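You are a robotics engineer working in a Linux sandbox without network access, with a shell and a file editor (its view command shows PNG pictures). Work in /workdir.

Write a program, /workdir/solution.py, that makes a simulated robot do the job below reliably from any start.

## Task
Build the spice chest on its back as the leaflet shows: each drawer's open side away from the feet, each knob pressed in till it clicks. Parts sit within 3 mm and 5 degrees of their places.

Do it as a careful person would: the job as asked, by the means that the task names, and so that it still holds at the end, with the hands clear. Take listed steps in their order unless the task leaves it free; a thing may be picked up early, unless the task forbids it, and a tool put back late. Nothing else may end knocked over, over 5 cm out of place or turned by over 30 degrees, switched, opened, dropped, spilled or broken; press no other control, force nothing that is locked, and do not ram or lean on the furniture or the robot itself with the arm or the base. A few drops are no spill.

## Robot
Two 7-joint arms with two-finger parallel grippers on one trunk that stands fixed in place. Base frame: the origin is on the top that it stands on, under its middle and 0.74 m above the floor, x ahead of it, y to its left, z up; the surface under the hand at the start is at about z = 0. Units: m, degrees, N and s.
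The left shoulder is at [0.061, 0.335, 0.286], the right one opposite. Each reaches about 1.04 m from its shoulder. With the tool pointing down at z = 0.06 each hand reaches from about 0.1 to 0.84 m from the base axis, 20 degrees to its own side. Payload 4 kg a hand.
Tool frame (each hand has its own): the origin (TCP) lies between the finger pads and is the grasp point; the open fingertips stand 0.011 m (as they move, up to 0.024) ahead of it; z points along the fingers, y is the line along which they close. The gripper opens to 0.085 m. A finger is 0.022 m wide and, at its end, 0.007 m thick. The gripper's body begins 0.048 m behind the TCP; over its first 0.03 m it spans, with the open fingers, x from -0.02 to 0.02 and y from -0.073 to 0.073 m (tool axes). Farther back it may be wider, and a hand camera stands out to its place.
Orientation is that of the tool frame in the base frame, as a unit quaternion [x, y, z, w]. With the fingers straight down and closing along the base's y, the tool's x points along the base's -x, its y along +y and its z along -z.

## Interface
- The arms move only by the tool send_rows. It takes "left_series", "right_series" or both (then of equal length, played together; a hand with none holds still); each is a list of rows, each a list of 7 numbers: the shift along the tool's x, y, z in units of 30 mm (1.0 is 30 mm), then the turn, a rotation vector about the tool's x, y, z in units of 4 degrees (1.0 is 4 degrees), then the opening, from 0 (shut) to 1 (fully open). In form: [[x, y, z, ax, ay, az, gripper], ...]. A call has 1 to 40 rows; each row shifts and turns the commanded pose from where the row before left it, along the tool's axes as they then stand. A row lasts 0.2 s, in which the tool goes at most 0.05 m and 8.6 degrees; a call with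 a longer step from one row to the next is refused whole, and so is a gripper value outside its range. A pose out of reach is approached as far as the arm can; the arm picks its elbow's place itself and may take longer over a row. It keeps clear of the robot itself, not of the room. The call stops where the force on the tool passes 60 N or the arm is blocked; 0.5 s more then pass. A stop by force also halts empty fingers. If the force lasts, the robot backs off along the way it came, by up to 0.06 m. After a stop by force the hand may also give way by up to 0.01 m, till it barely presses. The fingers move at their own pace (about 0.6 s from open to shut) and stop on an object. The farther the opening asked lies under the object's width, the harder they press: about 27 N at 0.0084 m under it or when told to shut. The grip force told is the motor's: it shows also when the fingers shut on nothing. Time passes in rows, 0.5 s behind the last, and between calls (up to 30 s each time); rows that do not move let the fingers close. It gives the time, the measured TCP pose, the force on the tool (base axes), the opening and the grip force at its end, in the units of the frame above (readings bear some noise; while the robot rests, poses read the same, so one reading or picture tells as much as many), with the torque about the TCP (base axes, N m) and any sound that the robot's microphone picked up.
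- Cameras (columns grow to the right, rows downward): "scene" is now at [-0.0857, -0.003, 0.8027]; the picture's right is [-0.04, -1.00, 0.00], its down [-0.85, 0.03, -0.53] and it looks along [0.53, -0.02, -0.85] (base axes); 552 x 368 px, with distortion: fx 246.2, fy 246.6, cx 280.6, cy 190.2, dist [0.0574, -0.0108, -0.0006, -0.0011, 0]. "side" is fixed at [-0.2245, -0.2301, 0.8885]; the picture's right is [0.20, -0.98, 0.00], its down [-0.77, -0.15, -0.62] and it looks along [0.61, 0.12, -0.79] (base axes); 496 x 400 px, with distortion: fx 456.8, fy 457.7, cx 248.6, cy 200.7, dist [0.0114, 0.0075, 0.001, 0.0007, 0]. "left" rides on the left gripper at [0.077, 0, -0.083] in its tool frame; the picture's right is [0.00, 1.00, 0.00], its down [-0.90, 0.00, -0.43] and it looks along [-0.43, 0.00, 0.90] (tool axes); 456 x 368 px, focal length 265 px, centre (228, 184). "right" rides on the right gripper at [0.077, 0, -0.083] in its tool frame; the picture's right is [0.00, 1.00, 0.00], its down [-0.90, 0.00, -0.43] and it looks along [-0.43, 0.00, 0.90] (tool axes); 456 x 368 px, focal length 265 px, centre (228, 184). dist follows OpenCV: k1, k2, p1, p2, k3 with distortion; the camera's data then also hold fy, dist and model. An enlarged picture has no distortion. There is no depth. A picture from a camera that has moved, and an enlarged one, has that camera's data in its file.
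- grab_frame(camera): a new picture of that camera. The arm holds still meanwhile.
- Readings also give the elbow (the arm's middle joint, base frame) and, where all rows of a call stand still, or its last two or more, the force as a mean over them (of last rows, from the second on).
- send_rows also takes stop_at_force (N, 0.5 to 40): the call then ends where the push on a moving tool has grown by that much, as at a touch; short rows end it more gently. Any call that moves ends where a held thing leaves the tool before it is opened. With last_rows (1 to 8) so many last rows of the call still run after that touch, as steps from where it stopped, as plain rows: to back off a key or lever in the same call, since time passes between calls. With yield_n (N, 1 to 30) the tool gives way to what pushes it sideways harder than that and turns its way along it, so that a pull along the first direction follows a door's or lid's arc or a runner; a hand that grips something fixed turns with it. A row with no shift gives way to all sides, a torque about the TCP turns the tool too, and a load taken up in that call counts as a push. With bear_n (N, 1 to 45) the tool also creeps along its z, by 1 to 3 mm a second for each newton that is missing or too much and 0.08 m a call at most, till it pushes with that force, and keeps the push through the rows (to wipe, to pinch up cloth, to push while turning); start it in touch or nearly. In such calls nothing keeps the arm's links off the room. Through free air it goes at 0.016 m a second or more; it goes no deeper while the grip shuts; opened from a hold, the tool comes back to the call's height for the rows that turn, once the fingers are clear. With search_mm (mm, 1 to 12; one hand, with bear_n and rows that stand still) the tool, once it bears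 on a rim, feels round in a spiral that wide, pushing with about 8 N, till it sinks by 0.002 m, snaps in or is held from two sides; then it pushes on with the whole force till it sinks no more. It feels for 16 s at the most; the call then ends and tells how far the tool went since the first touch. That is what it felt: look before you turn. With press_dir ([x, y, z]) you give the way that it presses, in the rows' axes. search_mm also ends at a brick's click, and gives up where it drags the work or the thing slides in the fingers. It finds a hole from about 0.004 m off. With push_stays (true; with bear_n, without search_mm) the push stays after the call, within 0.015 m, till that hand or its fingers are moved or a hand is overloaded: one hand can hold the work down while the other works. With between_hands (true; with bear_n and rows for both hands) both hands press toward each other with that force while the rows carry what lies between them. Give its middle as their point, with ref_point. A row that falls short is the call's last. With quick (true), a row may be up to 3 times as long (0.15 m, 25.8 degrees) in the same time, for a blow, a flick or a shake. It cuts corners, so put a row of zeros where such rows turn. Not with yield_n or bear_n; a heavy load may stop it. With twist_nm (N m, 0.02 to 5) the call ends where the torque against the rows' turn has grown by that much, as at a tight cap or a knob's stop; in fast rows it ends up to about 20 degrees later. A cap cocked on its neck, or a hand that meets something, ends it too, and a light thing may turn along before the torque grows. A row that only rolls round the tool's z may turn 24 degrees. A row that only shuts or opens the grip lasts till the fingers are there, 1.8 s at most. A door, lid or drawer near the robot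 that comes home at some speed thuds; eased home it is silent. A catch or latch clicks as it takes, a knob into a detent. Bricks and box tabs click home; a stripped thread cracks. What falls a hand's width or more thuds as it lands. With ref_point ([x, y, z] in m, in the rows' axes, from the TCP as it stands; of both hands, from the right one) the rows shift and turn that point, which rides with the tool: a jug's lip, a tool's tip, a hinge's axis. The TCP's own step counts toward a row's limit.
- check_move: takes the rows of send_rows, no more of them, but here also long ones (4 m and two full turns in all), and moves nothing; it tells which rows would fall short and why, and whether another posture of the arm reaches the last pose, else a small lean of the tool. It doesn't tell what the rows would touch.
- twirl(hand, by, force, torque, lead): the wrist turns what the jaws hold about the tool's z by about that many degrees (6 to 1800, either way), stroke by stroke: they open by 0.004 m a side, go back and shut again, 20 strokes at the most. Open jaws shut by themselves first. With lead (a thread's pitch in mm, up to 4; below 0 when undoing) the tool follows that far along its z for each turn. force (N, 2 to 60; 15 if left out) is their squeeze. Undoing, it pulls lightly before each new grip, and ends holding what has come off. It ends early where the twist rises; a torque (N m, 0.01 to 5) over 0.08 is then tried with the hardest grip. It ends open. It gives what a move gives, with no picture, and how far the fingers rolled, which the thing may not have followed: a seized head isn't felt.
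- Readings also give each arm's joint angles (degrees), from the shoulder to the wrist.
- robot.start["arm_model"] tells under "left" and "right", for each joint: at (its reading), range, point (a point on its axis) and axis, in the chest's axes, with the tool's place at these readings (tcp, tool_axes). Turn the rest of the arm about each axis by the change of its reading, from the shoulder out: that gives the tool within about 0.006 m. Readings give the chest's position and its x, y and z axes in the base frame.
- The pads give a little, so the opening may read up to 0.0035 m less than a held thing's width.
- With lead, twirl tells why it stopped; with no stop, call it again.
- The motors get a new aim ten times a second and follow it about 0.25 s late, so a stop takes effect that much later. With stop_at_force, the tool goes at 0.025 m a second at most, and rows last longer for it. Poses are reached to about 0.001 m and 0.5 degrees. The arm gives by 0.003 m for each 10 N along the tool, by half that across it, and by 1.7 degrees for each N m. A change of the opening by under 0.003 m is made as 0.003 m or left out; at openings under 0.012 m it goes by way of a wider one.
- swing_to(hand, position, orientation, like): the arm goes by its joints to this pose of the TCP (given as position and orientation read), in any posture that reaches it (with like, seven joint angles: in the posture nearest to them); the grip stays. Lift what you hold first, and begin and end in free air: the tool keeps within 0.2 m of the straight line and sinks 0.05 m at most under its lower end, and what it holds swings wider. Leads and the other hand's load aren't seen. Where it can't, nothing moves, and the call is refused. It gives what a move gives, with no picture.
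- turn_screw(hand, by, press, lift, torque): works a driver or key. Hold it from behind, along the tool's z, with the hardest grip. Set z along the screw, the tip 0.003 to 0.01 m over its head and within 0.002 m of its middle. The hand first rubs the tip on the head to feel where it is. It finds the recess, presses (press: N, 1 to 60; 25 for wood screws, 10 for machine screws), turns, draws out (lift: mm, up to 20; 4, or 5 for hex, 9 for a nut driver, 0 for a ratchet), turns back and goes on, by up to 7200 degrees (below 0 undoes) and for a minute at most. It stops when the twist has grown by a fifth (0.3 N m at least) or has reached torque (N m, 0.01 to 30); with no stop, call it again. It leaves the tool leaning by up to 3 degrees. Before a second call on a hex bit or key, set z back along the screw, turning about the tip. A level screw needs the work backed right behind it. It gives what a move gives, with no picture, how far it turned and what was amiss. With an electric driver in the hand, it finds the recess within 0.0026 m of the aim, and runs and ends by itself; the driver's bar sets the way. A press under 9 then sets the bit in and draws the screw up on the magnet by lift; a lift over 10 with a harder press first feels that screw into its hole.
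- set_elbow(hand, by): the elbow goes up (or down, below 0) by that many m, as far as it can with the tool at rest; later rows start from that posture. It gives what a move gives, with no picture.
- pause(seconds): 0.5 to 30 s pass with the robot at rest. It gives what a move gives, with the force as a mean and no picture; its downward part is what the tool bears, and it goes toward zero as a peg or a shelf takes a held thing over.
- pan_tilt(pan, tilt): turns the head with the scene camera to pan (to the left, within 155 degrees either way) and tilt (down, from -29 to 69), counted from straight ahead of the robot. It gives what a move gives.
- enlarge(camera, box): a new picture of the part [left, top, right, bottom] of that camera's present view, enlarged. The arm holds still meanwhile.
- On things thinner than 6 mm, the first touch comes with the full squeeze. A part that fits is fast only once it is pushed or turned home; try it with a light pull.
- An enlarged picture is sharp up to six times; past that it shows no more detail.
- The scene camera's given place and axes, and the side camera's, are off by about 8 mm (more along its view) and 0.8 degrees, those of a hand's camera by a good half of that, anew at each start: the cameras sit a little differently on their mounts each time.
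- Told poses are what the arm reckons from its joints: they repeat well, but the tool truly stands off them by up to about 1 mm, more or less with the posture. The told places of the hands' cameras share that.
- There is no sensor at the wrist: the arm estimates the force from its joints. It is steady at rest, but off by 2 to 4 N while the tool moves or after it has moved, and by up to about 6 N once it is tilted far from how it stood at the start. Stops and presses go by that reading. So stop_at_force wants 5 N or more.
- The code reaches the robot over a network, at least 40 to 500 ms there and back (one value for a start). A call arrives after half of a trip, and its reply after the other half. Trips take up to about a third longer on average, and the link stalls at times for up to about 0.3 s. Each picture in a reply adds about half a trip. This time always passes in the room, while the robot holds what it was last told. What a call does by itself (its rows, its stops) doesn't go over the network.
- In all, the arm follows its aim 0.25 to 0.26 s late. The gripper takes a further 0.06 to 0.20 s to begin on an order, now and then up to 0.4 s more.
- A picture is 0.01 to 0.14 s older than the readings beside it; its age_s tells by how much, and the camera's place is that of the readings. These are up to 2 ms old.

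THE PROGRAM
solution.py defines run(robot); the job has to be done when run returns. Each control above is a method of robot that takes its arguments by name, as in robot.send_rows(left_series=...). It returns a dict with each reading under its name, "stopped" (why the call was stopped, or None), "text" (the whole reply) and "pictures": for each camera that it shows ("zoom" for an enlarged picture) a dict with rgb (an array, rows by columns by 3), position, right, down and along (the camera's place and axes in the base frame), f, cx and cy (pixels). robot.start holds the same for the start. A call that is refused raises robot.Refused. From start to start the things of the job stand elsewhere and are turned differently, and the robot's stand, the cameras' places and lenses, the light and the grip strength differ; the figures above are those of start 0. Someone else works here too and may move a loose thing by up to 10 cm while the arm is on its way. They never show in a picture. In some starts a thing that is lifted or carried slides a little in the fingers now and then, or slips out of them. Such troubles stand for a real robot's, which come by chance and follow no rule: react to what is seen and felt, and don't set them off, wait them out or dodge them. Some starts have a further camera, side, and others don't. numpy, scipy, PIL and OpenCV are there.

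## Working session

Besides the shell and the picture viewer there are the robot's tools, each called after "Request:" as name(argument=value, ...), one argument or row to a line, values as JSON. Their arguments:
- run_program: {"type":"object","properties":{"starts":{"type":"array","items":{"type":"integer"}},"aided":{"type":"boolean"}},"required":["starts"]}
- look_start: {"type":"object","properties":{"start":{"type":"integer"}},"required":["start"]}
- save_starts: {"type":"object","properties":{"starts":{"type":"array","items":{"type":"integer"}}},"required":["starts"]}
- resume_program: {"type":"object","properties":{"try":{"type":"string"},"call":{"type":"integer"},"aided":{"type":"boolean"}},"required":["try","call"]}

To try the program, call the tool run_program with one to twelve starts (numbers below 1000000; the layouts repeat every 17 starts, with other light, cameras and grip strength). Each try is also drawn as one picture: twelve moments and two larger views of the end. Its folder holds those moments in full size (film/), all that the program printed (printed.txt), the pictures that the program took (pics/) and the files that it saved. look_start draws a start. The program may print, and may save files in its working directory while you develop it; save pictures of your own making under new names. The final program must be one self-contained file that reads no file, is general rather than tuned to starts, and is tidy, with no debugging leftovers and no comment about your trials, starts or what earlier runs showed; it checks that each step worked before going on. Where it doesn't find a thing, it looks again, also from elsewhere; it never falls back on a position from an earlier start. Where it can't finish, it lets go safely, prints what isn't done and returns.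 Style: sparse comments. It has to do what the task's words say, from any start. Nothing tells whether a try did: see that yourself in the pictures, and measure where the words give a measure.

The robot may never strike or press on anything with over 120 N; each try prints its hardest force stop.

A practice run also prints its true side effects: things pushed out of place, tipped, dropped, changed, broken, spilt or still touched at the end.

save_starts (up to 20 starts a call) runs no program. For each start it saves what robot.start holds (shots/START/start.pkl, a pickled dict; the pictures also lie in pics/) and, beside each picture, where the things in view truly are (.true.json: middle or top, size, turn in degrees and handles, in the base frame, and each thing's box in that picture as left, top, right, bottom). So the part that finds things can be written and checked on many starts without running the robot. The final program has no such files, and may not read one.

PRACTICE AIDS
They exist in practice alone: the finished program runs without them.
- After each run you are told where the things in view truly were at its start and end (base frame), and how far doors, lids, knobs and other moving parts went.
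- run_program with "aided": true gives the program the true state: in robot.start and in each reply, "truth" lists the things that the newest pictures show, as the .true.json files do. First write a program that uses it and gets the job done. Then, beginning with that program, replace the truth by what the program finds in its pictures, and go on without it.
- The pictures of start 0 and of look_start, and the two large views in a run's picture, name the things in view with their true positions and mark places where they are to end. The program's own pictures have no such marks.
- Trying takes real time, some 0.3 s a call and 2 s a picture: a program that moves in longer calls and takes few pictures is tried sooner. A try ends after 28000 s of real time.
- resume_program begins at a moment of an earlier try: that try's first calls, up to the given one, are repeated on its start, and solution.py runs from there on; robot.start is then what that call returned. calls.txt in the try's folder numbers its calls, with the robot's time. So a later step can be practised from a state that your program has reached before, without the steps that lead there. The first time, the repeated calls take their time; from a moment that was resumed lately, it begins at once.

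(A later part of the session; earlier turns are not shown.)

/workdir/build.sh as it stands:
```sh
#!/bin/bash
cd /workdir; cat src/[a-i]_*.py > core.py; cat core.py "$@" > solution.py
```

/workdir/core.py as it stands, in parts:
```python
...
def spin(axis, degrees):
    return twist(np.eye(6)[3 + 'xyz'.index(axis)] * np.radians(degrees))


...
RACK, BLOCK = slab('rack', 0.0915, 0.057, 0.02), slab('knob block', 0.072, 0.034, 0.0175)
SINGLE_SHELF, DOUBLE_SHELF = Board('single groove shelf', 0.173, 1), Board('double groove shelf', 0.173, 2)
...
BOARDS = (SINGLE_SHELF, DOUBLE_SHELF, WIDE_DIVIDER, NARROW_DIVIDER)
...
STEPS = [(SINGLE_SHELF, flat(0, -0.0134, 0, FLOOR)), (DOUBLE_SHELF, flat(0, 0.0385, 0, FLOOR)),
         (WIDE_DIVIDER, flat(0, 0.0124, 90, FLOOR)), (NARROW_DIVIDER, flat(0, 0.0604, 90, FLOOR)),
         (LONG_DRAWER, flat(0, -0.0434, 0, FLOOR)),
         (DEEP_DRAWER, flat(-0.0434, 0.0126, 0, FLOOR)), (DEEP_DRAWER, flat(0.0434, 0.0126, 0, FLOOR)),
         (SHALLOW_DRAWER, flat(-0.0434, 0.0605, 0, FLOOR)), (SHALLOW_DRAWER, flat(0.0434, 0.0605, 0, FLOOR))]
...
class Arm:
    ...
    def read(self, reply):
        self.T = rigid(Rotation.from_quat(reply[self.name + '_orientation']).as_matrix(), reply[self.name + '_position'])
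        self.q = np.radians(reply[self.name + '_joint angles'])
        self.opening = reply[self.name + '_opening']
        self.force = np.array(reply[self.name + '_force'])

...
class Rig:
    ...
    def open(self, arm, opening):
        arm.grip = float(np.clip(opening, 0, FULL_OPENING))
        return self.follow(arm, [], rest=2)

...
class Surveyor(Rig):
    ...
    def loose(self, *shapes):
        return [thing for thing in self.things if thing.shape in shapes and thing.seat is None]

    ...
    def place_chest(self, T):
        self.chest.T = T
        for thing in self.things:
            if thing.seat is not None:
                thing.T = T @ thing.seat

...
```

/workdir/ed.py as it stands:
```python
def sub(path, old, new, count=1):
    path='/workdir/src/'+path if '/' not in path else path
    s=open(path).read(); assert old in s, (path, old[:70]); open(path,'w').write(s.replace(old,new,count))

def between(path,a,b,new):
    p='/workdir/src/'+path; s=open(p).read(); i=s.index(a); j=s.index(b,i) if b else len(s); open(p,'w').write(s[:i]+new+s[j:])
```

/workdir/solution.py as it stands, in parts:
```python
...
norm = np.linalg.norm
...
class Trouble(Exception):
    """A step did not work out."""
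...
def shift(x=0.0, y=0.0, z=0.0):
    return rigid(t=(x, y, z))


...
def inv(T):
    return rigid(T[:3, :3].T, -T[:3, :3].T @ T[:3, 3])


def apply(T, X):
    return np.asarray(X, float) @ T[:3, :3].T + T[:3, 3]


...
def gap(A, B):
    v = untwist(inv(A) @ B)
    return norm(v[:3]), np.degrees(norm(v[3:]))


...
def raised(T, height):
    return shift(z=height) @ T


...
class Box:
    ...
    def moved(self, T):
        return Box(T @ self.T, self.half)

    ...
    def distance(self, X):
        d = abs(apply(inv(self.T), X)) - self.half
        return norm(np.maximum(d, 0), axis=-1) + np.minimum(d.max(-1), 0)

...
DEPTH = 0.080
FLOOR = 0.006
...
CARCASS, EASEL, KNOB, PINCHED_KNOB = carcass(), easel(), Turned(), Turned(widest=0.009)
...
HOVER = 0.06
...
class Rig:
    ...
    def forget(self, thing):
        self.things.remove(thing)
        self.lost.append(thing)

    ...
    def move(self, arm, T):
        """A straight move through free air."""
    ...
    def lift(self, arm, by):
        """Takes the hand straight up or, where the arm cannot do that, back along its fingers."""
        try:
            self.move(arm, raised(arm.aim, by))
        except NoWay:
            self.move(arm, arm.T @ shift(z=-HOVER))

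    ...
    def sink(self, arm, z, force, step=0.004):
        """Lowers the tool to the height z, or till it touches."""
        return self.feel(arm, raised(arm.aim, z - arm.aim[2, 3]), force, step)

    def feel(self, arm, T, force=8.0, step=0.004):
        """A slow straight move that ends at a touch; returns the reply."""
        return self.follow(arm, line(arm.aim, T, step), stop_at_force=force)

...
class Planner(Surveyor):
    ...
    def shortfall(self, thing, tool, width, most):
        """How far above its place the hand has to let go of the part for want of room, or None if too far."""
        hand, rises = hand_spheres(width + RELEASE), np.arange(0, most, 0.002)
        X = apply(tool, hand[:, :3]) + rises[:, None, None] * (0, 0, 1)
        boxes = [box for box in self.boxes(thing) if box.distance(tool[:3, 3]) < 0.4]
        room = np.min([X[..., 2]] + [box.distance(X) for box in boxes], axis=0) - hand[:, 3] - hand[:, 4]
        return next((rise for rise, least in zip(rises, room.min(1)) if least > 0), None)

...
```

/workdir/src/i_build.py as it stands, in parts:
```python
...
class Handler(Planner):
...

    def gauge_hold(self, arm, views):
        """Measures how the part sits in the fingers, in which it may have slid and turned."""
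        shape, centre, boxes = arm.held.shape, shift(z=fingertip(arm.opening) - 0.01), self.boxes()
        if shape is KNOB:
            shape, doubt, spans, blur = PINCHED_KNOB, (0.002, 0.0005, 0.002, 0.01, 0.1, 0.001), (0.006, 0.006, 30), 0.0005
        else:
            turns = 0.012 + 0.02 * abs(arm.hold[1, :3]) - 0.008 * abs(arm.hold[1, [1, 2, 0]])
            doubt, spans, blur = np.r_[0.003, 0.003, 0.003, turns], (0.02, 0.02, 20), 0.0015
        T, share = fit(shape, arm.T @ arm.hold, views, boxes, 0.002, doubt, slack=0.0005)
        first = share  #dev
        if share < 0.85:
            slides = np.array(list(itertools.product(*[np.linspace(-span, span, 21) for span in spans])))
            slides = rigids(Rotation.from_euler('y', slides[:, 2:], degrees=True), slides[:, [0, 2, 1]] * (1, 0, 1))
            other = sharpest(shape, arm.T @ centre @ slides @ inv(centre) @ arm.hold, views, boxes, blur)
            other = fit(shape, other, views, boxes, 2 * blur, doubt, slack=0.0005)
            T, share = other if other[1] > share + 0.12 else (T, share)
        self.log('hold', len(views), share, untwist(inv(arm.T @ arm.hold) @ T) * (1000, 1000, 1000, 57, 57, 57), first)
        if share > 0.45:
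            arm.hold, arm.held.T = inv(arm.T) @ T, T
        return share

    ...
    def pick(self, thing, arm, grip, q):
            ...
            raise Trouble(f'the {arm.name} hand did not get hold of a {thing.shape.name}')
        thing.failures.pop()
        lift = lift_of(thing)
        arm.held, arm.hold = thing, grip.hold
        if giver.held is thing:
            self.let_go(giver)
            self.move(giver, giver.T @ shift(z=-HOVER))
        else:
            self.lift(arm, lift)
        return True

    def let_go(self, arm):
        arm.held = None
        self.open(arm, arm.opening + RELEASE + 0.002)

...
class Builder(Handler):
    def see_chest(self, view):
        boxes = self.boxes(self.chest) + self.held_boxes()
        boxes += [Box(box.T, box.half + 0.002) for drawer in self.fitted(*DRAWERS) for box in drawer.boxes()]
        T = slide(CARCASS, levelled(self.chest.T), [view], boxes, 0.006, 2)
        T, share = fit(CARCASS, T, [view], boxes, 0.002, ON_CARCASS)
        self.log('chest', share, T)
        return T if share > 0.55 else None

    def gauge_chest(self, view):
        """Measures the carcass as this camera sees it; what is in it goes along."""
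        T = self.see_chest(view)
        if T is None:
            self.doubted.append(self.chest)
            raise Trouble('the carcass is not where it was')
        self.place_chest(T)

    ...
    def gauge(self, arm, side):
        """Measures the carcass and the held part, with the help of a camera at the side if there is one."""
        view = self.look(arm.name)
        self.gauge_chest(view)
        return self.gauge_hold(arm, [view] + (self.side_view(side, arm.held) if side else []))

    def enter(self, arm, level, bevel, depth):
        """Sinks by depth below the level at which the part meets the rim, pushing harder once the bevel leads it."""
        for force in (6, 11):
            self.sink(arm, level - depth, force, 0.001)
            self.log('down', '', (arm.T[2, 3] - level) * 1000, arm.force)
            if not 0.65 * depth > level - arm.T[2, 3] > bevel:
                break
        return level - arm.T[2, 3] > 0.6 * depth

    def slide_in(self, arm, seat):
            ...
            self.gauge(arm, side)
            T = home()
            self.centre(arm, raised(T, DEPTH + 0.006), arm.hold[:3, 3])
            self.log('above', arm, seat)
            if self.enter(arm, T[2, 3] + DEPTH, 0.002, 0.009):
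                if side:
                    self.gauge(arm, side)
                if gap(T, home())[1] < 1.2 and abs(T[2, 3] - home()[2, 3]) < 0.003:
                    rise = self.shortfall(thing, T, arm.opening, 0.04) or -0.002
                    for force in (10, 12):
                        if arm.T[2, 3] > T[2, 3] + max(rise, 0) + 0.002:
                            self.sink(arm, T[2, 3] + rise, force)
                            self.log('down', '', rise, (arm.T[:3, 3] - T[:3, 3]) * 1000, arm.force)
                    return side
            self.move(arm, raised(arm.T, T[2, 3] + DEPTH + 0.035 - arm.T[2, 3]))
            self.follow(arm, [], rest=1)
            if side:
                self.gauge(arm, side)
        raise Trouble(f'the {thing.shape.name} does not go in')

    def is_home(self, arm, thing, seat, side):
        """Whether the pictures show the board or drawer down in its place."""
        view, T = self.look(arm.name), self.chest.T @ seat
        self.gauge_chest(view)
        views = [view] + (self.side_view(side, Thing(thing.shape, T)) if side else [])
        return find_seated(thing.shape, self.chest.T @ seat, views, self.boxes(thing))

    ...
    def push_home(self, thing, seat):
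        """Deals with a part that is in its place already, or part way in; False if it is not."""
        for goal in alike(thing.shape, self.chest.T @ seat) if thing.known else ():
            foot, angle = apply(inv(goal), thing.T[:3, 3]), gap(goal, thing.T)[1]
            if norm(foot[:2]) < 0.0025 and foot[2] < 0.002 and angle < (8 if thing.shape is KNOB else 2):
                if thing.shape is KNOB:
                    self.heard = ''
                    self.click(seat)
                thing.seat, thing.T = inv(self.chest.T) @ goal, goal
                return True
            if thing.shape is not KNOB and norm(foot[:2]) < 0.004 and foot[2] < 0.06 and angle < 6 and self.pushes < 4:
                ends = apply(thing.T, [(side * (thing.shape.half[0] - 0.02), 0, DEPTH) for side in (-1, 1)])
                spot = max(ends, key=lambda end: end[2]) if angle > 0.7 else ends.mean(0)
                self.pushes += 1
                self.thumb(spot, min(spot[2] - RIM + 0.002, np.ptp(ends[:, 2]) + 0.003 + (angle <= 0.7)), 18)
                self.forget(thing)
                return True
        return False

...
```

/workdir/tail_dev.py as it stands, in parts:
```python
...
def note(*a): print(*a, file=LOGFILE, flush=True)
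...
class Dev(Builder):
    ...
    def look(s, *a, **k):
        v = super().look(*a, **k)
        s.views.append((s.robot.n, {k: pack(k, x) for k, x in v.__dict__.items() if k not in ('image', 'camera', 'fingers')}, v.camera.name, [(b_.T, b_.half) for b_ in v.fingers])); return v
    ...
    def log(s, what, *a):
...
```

View /tmp/m.png

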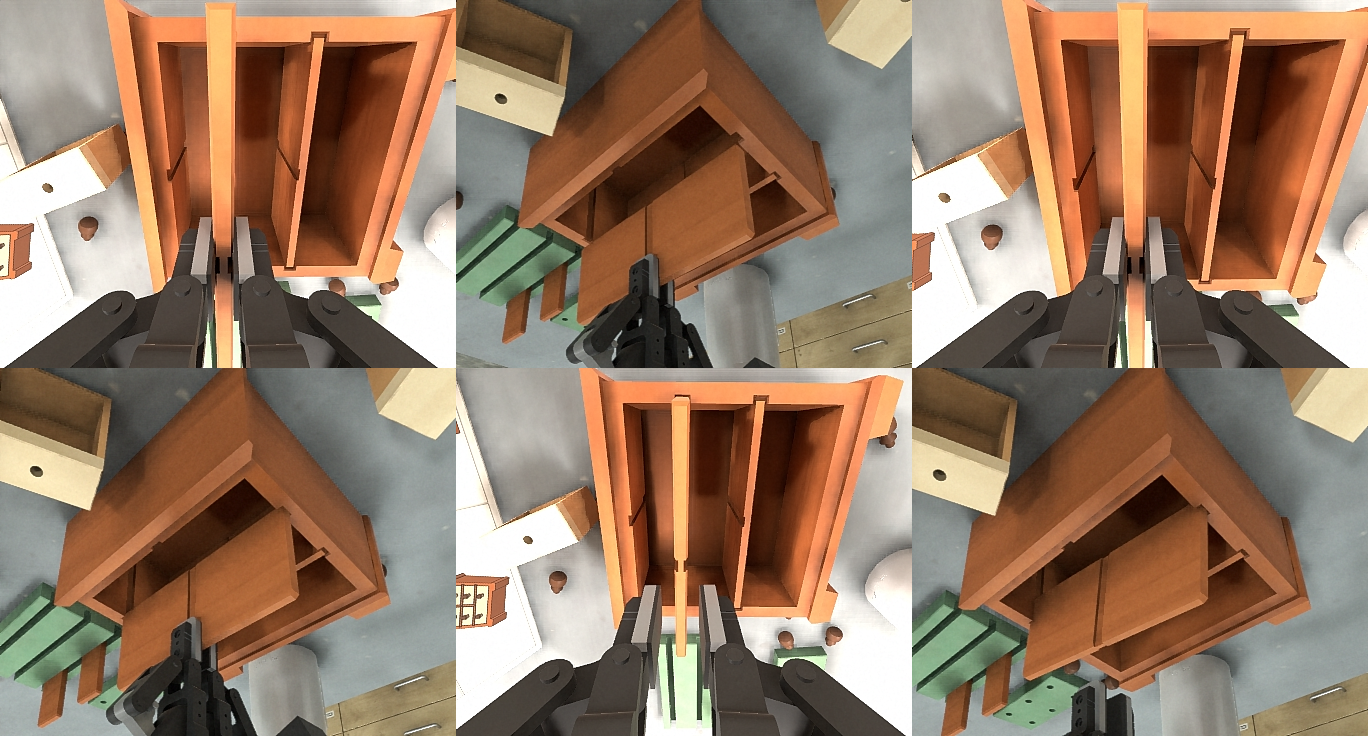

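```bash
cd /workdir; cat > t_down.py <<'E'
import re,glob,collections,sys
rows=collections.defaultdict(list)
for f in sorted(glob.glob('runs/0[2-9][0-9]_start*/log.txt')):
    if int(f[5:8])<int(sys.argv[1]): continue
    L=open(f).read().split('\n'); kind=None; seq=[]
    for i,l in enumerate(L):
        m=re.match(r'\[\d+ \d+s\] plan (.*?) (left|right)',l)
        if m: kind=m.group(1)
        m=re.match(r'\[\d+ \d+s\] down (-?[\d.]+) \[([^\]]*)\]$',l)
        if m: rows[kind].append((float(m.group(1)),'stopped' in L[i-1],m.group(2),f[5:-8]))
        m=re.match(r'\[\d+ \d+s\] down (-?[\d.]+) \[([^\]]*)\] \[',l)
        if m:
            z=float(m.group(2).split()[2]); r=float(m.group(1))*1000
            if z>max(r,0)+2: print('short',f,kind,l)
for k,v in rows.items():
    print(k,'free:',sorted(round(x[0],1) for x in v if not x[1]))
    print(k,'stopped:',sorted(round(x[0],1) for x in v if x[1]))
E
python3 t_down.py 24
```

```text
short runs/026_start19/log.txt wide divider [191 422s] down -0.002 [ 0.04 -0.3  73.32] [-0.6 -2.5 -1.4]
short runs/026_start19/log.txt wide divider [192 424s] down -0.002 [ 0.04 -0.2  73.52] [ 0.1 -1.   0.9]
short runs/029_start42/log.txt long drawer [279 668s] down 0.016 [ 0.25 -1.42 34.79] [0.3 0.8 1.3]
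short runs/029_start42/log.txt long drawer [280 669s] down 0.016 [ 0.55 -0.82 35.09] [ 0.1 -1.9  1.6]
short runs/035_start44/log.txt double groove shelf [136 286s] down -0.002 [ 0.45 -0.11  6.21] [ 0.9 -0.7  1.5]
short runs/035_start44/log.txt double groove shelf [137 288s] down -0.002 [ 0.45 -0.11  6.21] [ 0.4 -0.8  0.5]
short runs/035_start49/log.txt double groove shelf [168 315s] down -0.002 [ 1.08  0.29 59.98] [-0.1 -0.2 -0.9]
short runs/035_start49/log.txt double groove shelf [169 316s] down -0.002 [ 0.78  0.49 59.88] [ 0.1  0.6 -0.8]
single groove shelf free: [-10.3, -9.8, -9.8, -9.7, -9.6, -9.6, -9.5, -9.3, -9.2, -9.2, -9.2, -9.1, -9.1, -9.1, -9.0, -9.0, -9.0, -8.9, -8.9, -8.8, -8.8, -8.7, -8.7, -8.7, -8.7, -8.6, -8.5, -8.5, -8.3, -8.3, -8.3, -8.3, -8.2, -8.2, -8.2, -8.1, -8.1, -8.1]
single groove shelf stopped: [-4.5, -3.8, -3.8, -3.6, -2.7, -1.9]
double groove shelf free: [-9.8, -9.7, -9.7, -9.6, -9.5, -9.3, -9.2, -9.2, -9.2, -9.1, -9.1, -9.1, -9.1, -9.1, -9.0, -9.0, -8.9, -8.9, -8.8, -8.8, -8.8, -8.8, -8.7, -8.7, -8.7, -8.6, -8.6, -8.4, -8.4, -8.3, -8.3, -8.3, -8.1, -8.0, -8.0, -6.7, -6.1]
double groove shelf stopped: [-6.7, -5.2, -4.8]
wide divider free: [-10.2, -10.1, -9.8, -9.8, -9.6, -9.6, -9.6, -9.4, -9.3, -9.2, -9.2, -9.1, -9.1, -9.1, -9.1, -9.0, -9.0, -9.0, -9.0, -8.9, -8.8, -8.8, -8.8, -8.7, -8.7, -8.6, -8.6, -8.5, -8.4, -8.3, -8.2, -8.2, -8.2, -8.1, -8.1, -8.0, -7.6, -5.5, -5.1, -5.0, -5.0, -4.9, -4.9, -4.9, -4.9, -4.6, -4.6, -4.2, -4.1, -4.1]
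wide divider stopped: [-5.1, -5.1, -5.1, -4.9, -4.8, -4.8, -4.7, -4.7, -4.6, -4.5, -4.5, -4.4, -4.4, -4.3, -4.2, -4.2, -4.2, -4.1, -4.1, -4.1, -4.0, -4.0, -4.0, -3.8, -3.8, -3.8, -3.5, -0.8, -0.6, -0.6, 0.3]
narrow divider free: [-10.2, -10.0, -9.9, -9.7, -9.6, -9.6, -9.6, -9.5, -9.4, -9.4, -9.3, -9.3, -9.3, -9.2, -9.2, -9.2, -9.1, -9.0, -9.0, -8.9, -8.9, -8.8, -8.8, -8.8, -8.7, -8.7, -8.7, -8.7, -8.6, -8.6, -8.5, -8.4, -8.3, -8.1, -8.1, -8.0, -8.0, -4.4]
narrow divider stopped: [-4.1, -4.0, -3.9, -3.5, -3.1]
long drawer free: [-9.9, -9.6, -9.6, -9.6, -9.6, -9.6, -9.5, -9.5, -9.4, -9.4, -9.3, -9.3, -9.3, -9.3, -9.3, -9.2, -9.1, -9.0, -8.9, -8.9, -8.9, -8.8, -8.8, -8.8, -8.8, -8.7, -8.7, -8.7, -8.6, -8.4, -8.3, -8.3, -8.3, -8.2, -8.2, -8.1, -8.1, -8.0, -7.9, -4.6, -4.5, -4.0, -3.0, -2.7, -2.6]
long drawer stopped: [-4.6, -4.4, -4.3, -3.0, -3.0, -2.7, -2.6, -2.6, -2.4, -1.5]
deep drawer free: [-10.0, -9.8, -9.7, -9.7, -9.7, -9.7, -9.6, -9.6, -9.6, -9.6, -9.6, -9.6, -9.6, -9.5, -9.5, -9.4, -9.4, -9.4, -9.4, -9.4, -9.4, -9.3, -9.3, -9.3, -9.3, -9.3, -9.3, -9.3, -9.2, -9.2, -9.1, -9.1, -9.1, -9.0, -9.0, -9.0, -9.0, -9.0, -9.0, -9.0, -9.0, -9.0, -8.9, -8.9, -8.9, -8.8, -8.8, -8.8, -8.8, -8.8, -8.7, -8.7, -8.7, -8.6, -8.6, -8.6, -8.5, -8.4, -8.4, -8.3, -8.3, -8.3, -8.2, -8.2, -8.2, -8.2, -8.2, -8.2, -8.1, -8.1, -7.9]
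deep drawer stopped: [-6.9]
shallow drawer free: [-10.3, -10.3, -9.7, -9.7, -9.7, -9.6, -9.5, -9.5, -9.5, -9.4, -9.4, -9.4, -9.4, -9.4, -9.4, -9.3, -9.3, -9.3, -9.2, -9.2, -9.2, -9.2, -9.2, -9.2, -9.1, -9.1, -9.1, -9.1, -9.1, -9.0, -9.0, -9.0, -9.0, -9.0, -9.0, -9.0, -9.0, -9.0, -9.0, -9.0, -9.0, -9.0, -9.0, -8.9, -8.8, -8.8, -8.8, -8.7, -8.7, -8.7, -8.7, -8.6, -8.6, -8.6, -8.5, -8.5, -8.5, -8.5, -8.5, -8.5, -8.4, -8.4, -8.4, -8.4, -8.4, -8.3, -8.3, -8.2, -8.2, -8.2, -8.0, -7.9, -2.8, -2.5, -2.4]
shallow drawer stopped: [-2.6, -2.4, -2.1, -1.9, -1.8, -1.8, -1.7, -1.6]
knob free: [-8.0, -7.9, -7.9, -7.9, -7.8, -7.8, -7.7, -7.7, -7.7, -7.7, -7.6, -7.6, -7.6, -7.6, -7.6, -7.6, -7.6, -7.5, -7.5, -7.5, -7.5, -7.5, -7.5, -7.5, -7.4, -7.4, -7.4, -7.4, -7.4, -7.4, -7.4, -7.4, -7.4, -7.4, -7.4, -7.4, -7.4, -7.4, -7.4, -7.4, -7.4, -7.4, -7.4, -7.4, -7.3, -7.3, -7.3, -7.3, -7.3, -7.3, -7.3, -7.3, -7.3, -7.3, -7.3, -7.3, -7.3, -7.3, -7.3, -7.3, -7.3, -7.3, -7.3, -7.2, -7.2, -7.2, -7.2, -7.2, -7.2, -7.2, -7.2, -7.2, -7.2, -7.2, -7.2, -7.2, -7.2, -7.2, -7.2, -7.2, -7.2, -7.2, -7.2, -7.1, -7.1, -7.1, -7.1, -7.1, -7.1, -7.1, -7.1, -7.1, -7.1, -7.1, -7.1, -7.1, -7.1, -7.1, -7.1, -7.1, -7.1, -7.0, -7.0, -7.0, -7.0, -7.0, -7.0, -7.0, -7.0, -7.0, -7.0, -7.0, -7.0, -7.0, -7.0, -7.0, -7.0, -7.0, -7.0, -6.9, -6.9, -6.9, -6.9, -6.9, -6.9, -6.9, -6.9, -6.9, -6.9, -6.9, -6.9, -6.9, -6.9, -6.9, -6.9, -6.9, -6.9, -6.9, -6.9, -6.9, -6.9, -6.9, -6.8, -6.8, -6.8, -6.8, -6.8, -6.8, -6.8, -6.8, -6.8, -6.8, -6.8, -6.8, -6.8, -6.8, -6.8, -6.8, -6.8, -6.7, -6.7, -6.7, -6.7, -6.7, -6.7, -6.7, -6.7, -6.7, -6.6, -6.6, -6.6, -6.6, -6.6, -6.6, -6.6, -6.6, -6.6, -6.6, -6.6, -6.6, -6.6, -6.6, -6.6, -6.5, -6.5, -6.5, -6.5, -6.5, -6.5, -6.5, -6.5, -6.4, -6.4, -6.4, -6.4, -6.3, -6.3, -6.3, -6.3, -6.2, -6.2, -6.2, -6.1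, -6.1, -5.9, -5.9, -5.8, -5.6, -2.0, -2.0, -1.8, -1.7]
knob stopped: [-2.6, -2.1, -2.1, -2.0, -1.9, -1.9, -1.9, -1.8, -1.7, -1.5, -1.3, -0.6, -0.6, 0.1, 0.3, 0.4, 0.5]
```

```bash
cd /workdir; cat > /tmp/e1.py <<'E'
from ed import *
f='src/i_build.py'
sub(f,"""            if not 0.65 * depth > level - arm.T[2, 3] > bevel:
                break
        return level - arm.T[2, 3] > 0.6 * depth
""","""            if not depth - 0.0018 > level - arm.T[2, 3] > bevel:
                break
        return level - arm.T[2, 3] > depth - 0.0018

    def lower(self, arm, home, side):
        \"\"\"Sinks the part that has entered as far as the hand can go, and sets it straight again where it sticks.\"\"\"
        for force in (10, 12, 12):
            T = home()
            rise = self.shortfall(arm.held, T, arm.opening, 0.04) or -0.002
            self.sink(arm, T[2, 3] + rise, force)
            self.log('down', '', rise, (arm.T[:3, 3] - T[:3, 3]) * 1000, arm.force)
            if arm.T[2, 3] < T[2, 3] + max(rise, 0) + 0.002:
                break
            self.gauge(arm, side)
            if gap(arm.T, home())[1] > 1:
                self.feel(arm, raised(home(), arm.held.T[2, 3] - FLOOR + 0.002), 15)
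""")
sub(f,"""                    rise = self.shortfall(thing, T, arm.opening, 0.04) or -0.002
                    for force in (10, 12):
                        if arm.T[2, 3] > T[2, 3] + max(rise, 0) + 0.002:
                            self.sink(arm, T[2, 3] + rise, force)
                            self.log('down', '', rise, (arm.T[:3, 3] - T[:3, 3]) * 1000, arm.force)
                    return side
""","""                    self.lower(arm, home, side)
                    return side
""")
sub(f,"""            if thing.shape is not KNOB and norm(foot[:2]) < 0.004 and foot[2] < 0.06 and angle < 6 and self.pushes < 4:
                ends =""","""            feet = apply(inv(goal) @ thing.T, np.outer((-1, 1), thing.shape.half * (1, 0, 0)))
            entered = abs(feet[:, 1]).max() < 0.004 and abs(foot[0]) < 0.008 and feet[:, 2].max() < DEPTH - 0.003
            if thing.shape is not KNOB and entered and angle < 12 and self.pushes < 5:
                ends =""")
sub(f,"""        else:
            self.lift(arm, lift)
        return True
""","""        else:
            self.work_free(arm)
            self.lift(arm, lift)
        return True

    def work_free(self, arm):
        \"\"\"Tries whether a part that is in the carcass comes up without it, and else leaves it there.\"\"\"
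        thing, T = arm.held, arm.T
        if CARCASS.bounds.moved(self.chest.T).distance(thing.middle - (0, 0, 0.04)) > 0 or not self.chest_in_sight(arm):
            return
        self.feel(arm, raised(T, 0.012), 15)
        if not self.chest_in_sight(arm):
            self.feel(arm, T)
            self.let_go(arm)
            self.move(arm, T @ shift(z=-HOVER))
            self.forget(thing)
            self.pushes = 0
            raise Trouble(f'a {thing.shape.name} is wedged in the carcass')

    def chest_in_sight(self, arm):
        return self.see_chest(self.look(arm.name)) is not None
""")
# see_chest moves up to Handler
s=open(f).read()
a=s.index("    def see_chest"); b=s.index("    def gauge_chest")
body=s[a:b]; s=s[:a]+s[b:]
s=s.replace("    def gauge_hold(",body+"    def gauge_hold(",1)
open(f,'w').write(s)
E
PYTHONPATH=. python3 /tmp/e1.py; ./build.sh tail_dev.py; python3 -c "import ast;ast.parse(open('solution.py').read())"; cat hook_trials.py | head -30; cat dev_resume
```

```text
def experiment(b):
    def true_of(th,cam,near):
        tr=[t for t in b.truth(cam) if th.shape.name in t['name']]
        return min(tr,key=lambda t:norm(np.array(t['centre'])-near)) if tr else None
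    for n in range(16):
        pool=b.loose(DEEP_DRAWER,SHALLOW_DRAWER) if n%2==0 else b.loose(KNOB)
        pool=pool or b.loose(KNOB)
        th=min(pool,key=lambda t:norm(t.middle[:2]-(0.4,-0.15)))
        picks=b.picks(th)
        if not picks: b.things.remove(th); continue
        _,arm,g,q=picks[0]; t0=None
        try:
            if not b.pick(arm,th,g,q): continue
            t0=b.robot.last['clock']; T0=arm.T; out=[]
            for k in range(4):
                exp=(arm.T@arm.hold@th.shape.bounds.T)[:3,3]; t=true_of(th,arm.name,exp)
                out.append(t and ((np.array(t['centre'])-exp)*1000).round(0).tolist()+[t['tilt']])
                if k<3: b.move(arm,shift(-0.08*(k%2==0)*(k<2),0,0.03*(k<2))@T0)
            note('TRIAL',n,th.shape.name,out,round(b.robot.last['clock']-t0))
            b.feel(arm,th.T@inv(arm.hold),6); b.let_go(arm,th.T); b.move(arm,raised(arm.T,.06))
        except Slipped:
            note('TRIAL',n,th.shape.name,'SLIP',t0 and round(b.robot.last['clock']-t0,1),arm.T[:3,3].round(3),b.robot.last[arm.name+'_finger_force'])
            arm.held=None; b.open(arm,.05); b.move(arm,raised(arm.T,.08)); t=true_of(th,'scene',th.middle); note('   now',t and (t['centre'],t['yaw'],t['tilt']))
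            b.things.remove(th); b.notice(b.overlook(th.middle,.33))
experiment(b); raise SystemError
029_start43 14
```

```bash
cd /workdir; sed -i '/^            self.pushes = 0$/d' src/i_build.py; ./build.sh tail_dev.py; echo "035_start49 1" > dev_resume; echo 2 > dev_last
cat > dev_hook.py <<'E'
def experiment(b):
    th=b.loose(DOUBLE_SHELF)[0]; arm=b.arms[0]; seat=STEPS[1][1]
    th.T=raised(b.chest.T@seat,0.074); arm.held=th; arm.hold=inv(arm.T)@th.T; arm.grip=0.0
    b.gauge(arm,'right')
    home=lambda: b.chest.T@seat@inv(arm.hold)
    b.lower(arm,home,'right')
    b.let_go(arm); b.lift(arm,max(0.06,0.16-arm.T[2,3]))
    ok=b.is_home(arm,th,seat,'right'); note('HOME',ok)
    if ok: th.seat=seat; th.T=b.chest.T@seat
    else: b.forget(th)
experiment(b)
E
```

```text
(no output)
```

Request:
resume_program(
  try="035_start49",
  call=167,
)

```text
start 49: the program ran to its end; ended at 357 s after 23 calls; force stops 0; side effects: none; picture: runs/036_start49/film.png
truly, at the start (base frame, m): spice chest carcass middle [0.293, 0.227, 0.047], turned -90.0 degrees; single groove shelf middle [0.315, 0.507, 0.046], turned -90.0 degrees; double groove shelf middle [0.357, 0.507, 0.046], turned -90.0 degrees; wide divider middle [0.273, 0.552, 0.046], turned -90.0 degrees; narrow divider middle [0.273, 0.462, 0.046], turned -90.0 degrees; long drawer box middle [0.16, -0.058, 0.04], turned -101.0 degrees; deep drawer box middle [0.343, 0.02, 0.04], turned 113.0 degrees; deep drawer box middle [0.313, -0.089, 0.04], turned 40.0 degrees; shallow drawer box middle [0.468, 0.238, 0.04], turned -159.0 degrees; shallow drawer box middle [0.5, -0.129, 0.04], turned 148.0 degrees; turned walnut knob middle [0.493, 0.327, 0.008], turned 17.0 degrees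; turned walnut knob middle [0.198, 0.369, 0.008], turned 41.0 degrees; turned walnut knob middle [0.428, 0.444, 0.008], turned -12.0 degrees; turned walnut knob middle [0.193, 0.424, 0.008], turned 168.0 degrees; turned walnut knob middle [0.14, 0.16, 0.008], turned 83.0 degrees; leaflet middle [0.636, 0.223, 0.133], turned -90.0 degrees
truly, at the end (base frame, m): spice chest carcass middle [0.3, 0.23, 0.047], turned -89.0 degrees; single groove shelf middle [0.287, 0.229, 0.046], turned -89.0 degrees; double groove shelf middle [0.339, 0.23, 0.046], turned -89.0 degrees; wide divider middle [0.272, 0.552, 0.046], turned -90.0 degrees; narrow divider middle [0.273, 0.462, 0.046], turned -90.0 degrees; long drawer box middle [0.16, -0.058, 0.04], turned -101.0 degrees; deep drawer box middle [0.343, 0.02, 0.04], turned 113.0 degrees; deep drawer box middle [0.313, -0.089, 0.04], turned 40.0 degrees; shallow drawer box middle [0.468, 0.238, 0.04], turned -159.0 degrees; shallow drawer box middle [0.5, -0.129, 0.04], turned 148.0 degrees; turned walnut knob middle [0.493, 0.327, 0.008], turned 17.0 degrees; turned walnut knob middle [0.198, 0.369, 0.008], turned 41.0 degrees; turned walnut knob middle [0.428, 0.444, 0.008], turned -12.0 degrees; turned walnut knob middle [0.193, 0.424, 0.008], turned 168.0 degrees; turned walnut knob middle [0.14, 0.16, 0.008], turned 83.0 degrees; knob block middle [0.167, 0.514, 0.009], turned -86.0 degrees
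clock 357.3 calls 159 pictures 8 MB 124
```

```bash
cd /workdir; cut -c1-230 runs/036_start49/log.txt; cat > dev_hook.py <<'E'
def experiment(b):
    th=b.loose(DOUBLE_SHELF)[0]; th.T=b.chest.T@STEPS[1][1]; b.forget(th); b.arms[0].grip=0.017
experiment(b)
E
```

```text
[137 313s] chest 0.9635 [296.5  225.79  -0.23] -90.325
[138 313s] chest 0.9858 [296.96 226.98  -0.24] -90.4302
[138 313s] hold 2 0.8217 [ 0.87 -0.58 -0.66 -0.31 -0.34  0.11] 0.8217
  call 139 send_rows stopped in row 6 (left hand): the force on the tool changed by as much as was asked; the commanded pose now lies on the row's line, as far along as the tool got
[139 316s] down -0.002 [ 1.52 -0.21 60.26] [-2.1 -0.8 -1.3]
[140 316s] chest 0.7653 [299.14 232.12  -0.32] -90.9822
[141 316s] chest 0.6588 [299.36 232.01  -0.14] -91.0549
[141 316s] hold 2 0.6718 [ 6.79  0.05  1.11  0.02 -5.59 -0.3 ] 0.5
  call 143 send_rows stopped in row 4 (left hand): the force on the tool changed by as much as was asked; the commanded pose now lies on the row's line, as far along as the tool got
[143 319s] down -0.002 [-0.96 -0.62 58.73] [-1.1  1.6 -7.1]
[144 319s] chest 0.6503 [299.52 228.     0.63] -89.7567
[145 319s] chest 0.8184 [297.75 228.72  -0.88] -89.6744
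[145 319s] hold 2 0.4829 [-0.32  0.22  1.59  0.01  0.12 -0.06] 0.4829
[146 324s] down -0.002 [0.03 1.88 1.16] [ 1.  -2.5  1.8]
[149 327s] chest 0.9519 [301.26 229.01  -0.32] -89.4709
[150 327s] chest 0.9831 [301.39 230.17  -0.12] -89.4806
[150 327s] home 0.9074 [-0.   -0.55 -0.87  0.02 -0.12  0.07]
HOME True
[150 327s] step 1
calibration [array([ 2.36, -0.23,  7.57, -0.01, -0.15, -0.29]), array([-1.24,  2.17, -1.51, -0.06,  0.05, -0.19]), array([-2.8 , -6.02, -0.12,  0.75, -0.74, -0.34])]
```

Request:
resume_program(
  try="035_start49",
  call=173,
)

```text
start 49: the program ran to its end; ended at 465 s after 44 calls; force stops 0; side effects: none; picture: runs/037_start49/film.png
truly, at the start (base frame, m): spice chest carcass middle [0.293, 0.227, 0.047], turned -90.0 degrees; single groove shelf middle [0.315, 0.507, 0.046], turned -90.0 degrees; double groove shelf middle [0.357, 0.507, 0.046], turned -90.0 degrees; wide divider middle [0.273, 0.552, 0.046], turned -90.0 degrees; narrow divider middle [0.273, 0.462, 0.046], turned -90.0 degrees; long drawer box middle [0.16, -0.058, 0.04], turned -101.0 degrees; deep drawer box middle [0.343, 0.02, 0.04], turned 113.0 degrees; deep drawer box middle [0.313, -0.089, 0.04], turned 40.0 degrees; shallow drawer box middle [0.468, 0.238, 0.04], turned -159.0 degrees; shallow drawer box middle [0.5, -0.129, 0.04], turned 148.0 degrees; turned walnut knob middle [0.493, 0.327, 0.008], turned 17.0 degrees; turned walnut knob middle [0.198, 0.369, 0.008], turned 41.0 degrees; turned walnut knob middle [0.428, 0.444, 0.008], turned -12.0 degrees; turned walnut knob middle [0.193, 0.424, 0.008], turned 168.0 degrees; turned walnut knob middle [0.14, 0.16, 0.008], turned 83.0 degrees; leaflet middle [0.636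, 0.223, 0.133], turned -90.0 degrees
truly, at the end (base frame, m): spice chest carcass middle [0.298, 0.221, 0.047], turned -91.0 degrees; single groove shelf middle [0.285, 0.221, 0.046], turned -91.0 degrees; double groove shelf middle [0.337, 0.22, 0.046], turned -91.0 degrees; wide divider middle [0.272, 0.552, 0.046], turned -90.0 degrees; narrow divider middle [0.273, 0.462, 0.046], turned -90.0 degrees; long drawer box middle [0.16, -0.058, 0.04], turned -101.0 degrees; deep drawer box middle [0.343, 0.02, 0.04], turned 113.0 degrees; deep drawer box middle [0.313, -0.089, 0.04], turned 40.0 degrees; shallow drawer box middle [0.468, 0.238, 0.04], turned -159.0 degrees; shallow drawer box middle [0.5, -0.129, 0.04], turned 148.0 degrees; turned walnut knob middle [0.133, 0.417, 0.008], turned 39.0 degrees; turned walnut knob middle [0.493, 0.327, 0.008], turned 17.0 degrees; turned walnut knob middle [0.198, 0.369, 0.008], turned 41.0 degrees; turned walnut knob middle [0.428, 0.444, 0.008], turned -12.0 degrees; turned walnut knob middle [0.193, 0.424, 0.008], turned 168.0 degrees; turned walnut knob middle [0.14, 0.16, 0.008], turned 83.0 degrees
clock 464.7 calls 180 pictures 10 MB 245
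```

```bash
cd /workdir; cut -c1-230 runs/037_start49/log.txt
```

```text
[136 319s] step 1
[158 367s] review [0.34 0.23 0.05] double groove shelf
[158 367s] retrace carcass 0.5874 True
[158 367s] retrace shallow drawer 0.5524 True
[158 367s] block 0.0 None
[158 367s] home 0.4032 [-0.   -0.55 -0.99  0.04 -0.37 -0.02]
[158 367s] seek double groove shelf ([338.0, 223.0, 108.0], -91, 6) 0.7793 0.0 4.9853
[162 402s] near 0 [ 0.07 -0.39 -0.37] [-0.   -0.11 -0.  ]
[163 408s] thumb [  0.18   0.09 -17.83] [ 0.1  0.8 -0.7] 
[177 432s] review [0.34 0.22 0.11] double groove shelf
[177 432s] retrace carcass 0.6454 True
[177 432s] retrace shallow drawer 0.6241 True
[177 432s] block 0.0 None
[177 432s] home 0.509 [ 1.15 -0.03  0.3  -0.02  0.    0.01]
[177 432s] seek double groove shelf ([338.0, 223.0, 46.0], -91, 1) 0.6346 0.0 4.0588
calibration [array([ 2.36, -0.23,  7.57, -0.01, -0.15, -0.29]), array([-1.24,  2.17, -1.51, -0.06,  0.05, -0.19]), array([-2.8 , -6.02, -0.12,  0.75, -0.74, -0.34])]
```

```bash
cd /workdir; grep -h "step [01]$" runs/035_start5[01]/log.txt; echo "035_start50 0" > dev_resume; echo 11 > dev_last; cat > dev_hook.py <<'E'
def experiment(b):
    inner=b.install; count=[0]
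    def about(th,dx,dy,yaw): return shift(dx,dy)@shift(*th.T[:3,3])@spin('z',yaw)@shift(*-th.T[:3,3])
    def install(shape,seat):
        n=count[0]; count[0]+=1
        if n in (1,3):
            rack=b.loose(RACK)[0]; M=about(rack,0.05,-0.06,12) if n==1 else about(rack,-0.03,0.03,-20)
            for th in [rack]+b.loose(*BOARDS): th.T=M@th.T
            note('FAKE rack')
        if n in (2,6,10):
            M=about(b.chest,*{2:(0.06,-0.05,15),6:(-0.03,0.08,-10),10:(0.05,0.04,20)}[n]); b.place_chest(M@b.chest.T); note('FAKE chest')
        inner(shape,seat)
    b.install=install
experiment(b)
E
```

```text
[78 186s] step 0
[110 253s] step 1
[79 178s] step 0
[115 247s] step 1
```

Request:
resume_program(
  try="035_start50",
  call=78,
)

```text
start 50: the program ran to its end; ended at 1780 s after 676 calls; force stops 0; side effects: none; picture: runs/038_start50/film.png
truly, at the start (base frame, m): spice chest carcass middle [0.296, 0.23, 0.047], turned -90.0 degrees; single groove shelf middle [0.355, 0.494, 0.046], turned -93.0 degrees; double groove shelf middle [0.397, 0.492, 0.046], turned -93.0 degrees; wide divider middle [0.316, 0.541, 0.046], turned -93.0 degrees; narrow divider middle [0.311, 0.451, 0.046], turned -93.0 degrees; long drawer box middle [0.235, -0.077, 0.04], turned -105.0 degrees; deep drawer box middle [0.408, 0.061, 0.04], turned 140.0 degrees; deep drawer box middle [0.45, -0.058, 0.04], turned -133.0 degrees; shallow drawer box middle [0.131, 0.07, 0.04], turned 35.0 degrees; shallow drawer box middle [0.361, -0.214, 0.04], turned 80.0 degrees; turned walnut knob middle [0.211, 0.413, 0.008], turned -171.0 degrees; turned walnut knob middle [0.127, 0.487, 0.008], turned 60.0 degrees; turned walnut knob middle [0.451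, 0.406, 0.008], turned -177.0 degrees; turned walnut knob middle [0.414, 0.271, 0.008], turned 98.0 degrees; turned walnut knob middle [0.15, 0.224, 0.008], turned -22.0 degrees; turned walnut knob middle [0.416, 0.359, 0.008], turned 149.0 degrees
truly, at the end (base frame, m): spice chest carcass middle [0.296, 0.23, 0.047], turned -90.0 degrees; single groove shelf middle [0.282, 0.229, 0.046], turned -90.0 degrees; double groove shelf middle [0.335, 0.23, 0.046], turned 90.0 degrees; wide divider middle [0.308, 0.23, 0.046], turned 1.0 degrees; narrow divider middle [0.357, 0.23, 0.046], turned 179.0 degrees; long drawer box middle [0.252, 0.23, 0.046], turned -90.0 degrees; deep drawer box middle [0.308, 0.274, 0.046], turned -90.0 degrees; deep drawer box middle [0.309, 0.186, 0.046], turned -90.0 degrees; shallow drawer box middle [0.357, 0.273, 0.046], turned -90.0 degrees; shallow drawer box middle [0.356, 0.187, 0.046], turned -90.0 degrees; turned walnut knob middle [0.252, 0.274, 0.093], turned -60.0 degrees; turned walnut knob middle [0.127, 0.487, 0.008], turned 60.0 degrees; turned walnut knob middle [0.451, 0.406, 0.008], turned -177.0 degrees; turned walnut knob middle [0.492, -0.066, 0.008], turned -21.0 degrees; turned walnut knob middle [0.416, 0.359, 0.008], turned 149.0 degrees; knob block middle [0.228, 0.499, 0.009], turned -91.0 degrees
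 install
    raise Trouble(f'a {shape.name} is not in its place' + ''.join(f': {last}' for last in troubles[-1:]))
<run_path>.Trouble: a knob is not in its place: no hand can take a knob to its place

clock 1779.6 calls 754 pictures 123 MB 269
```

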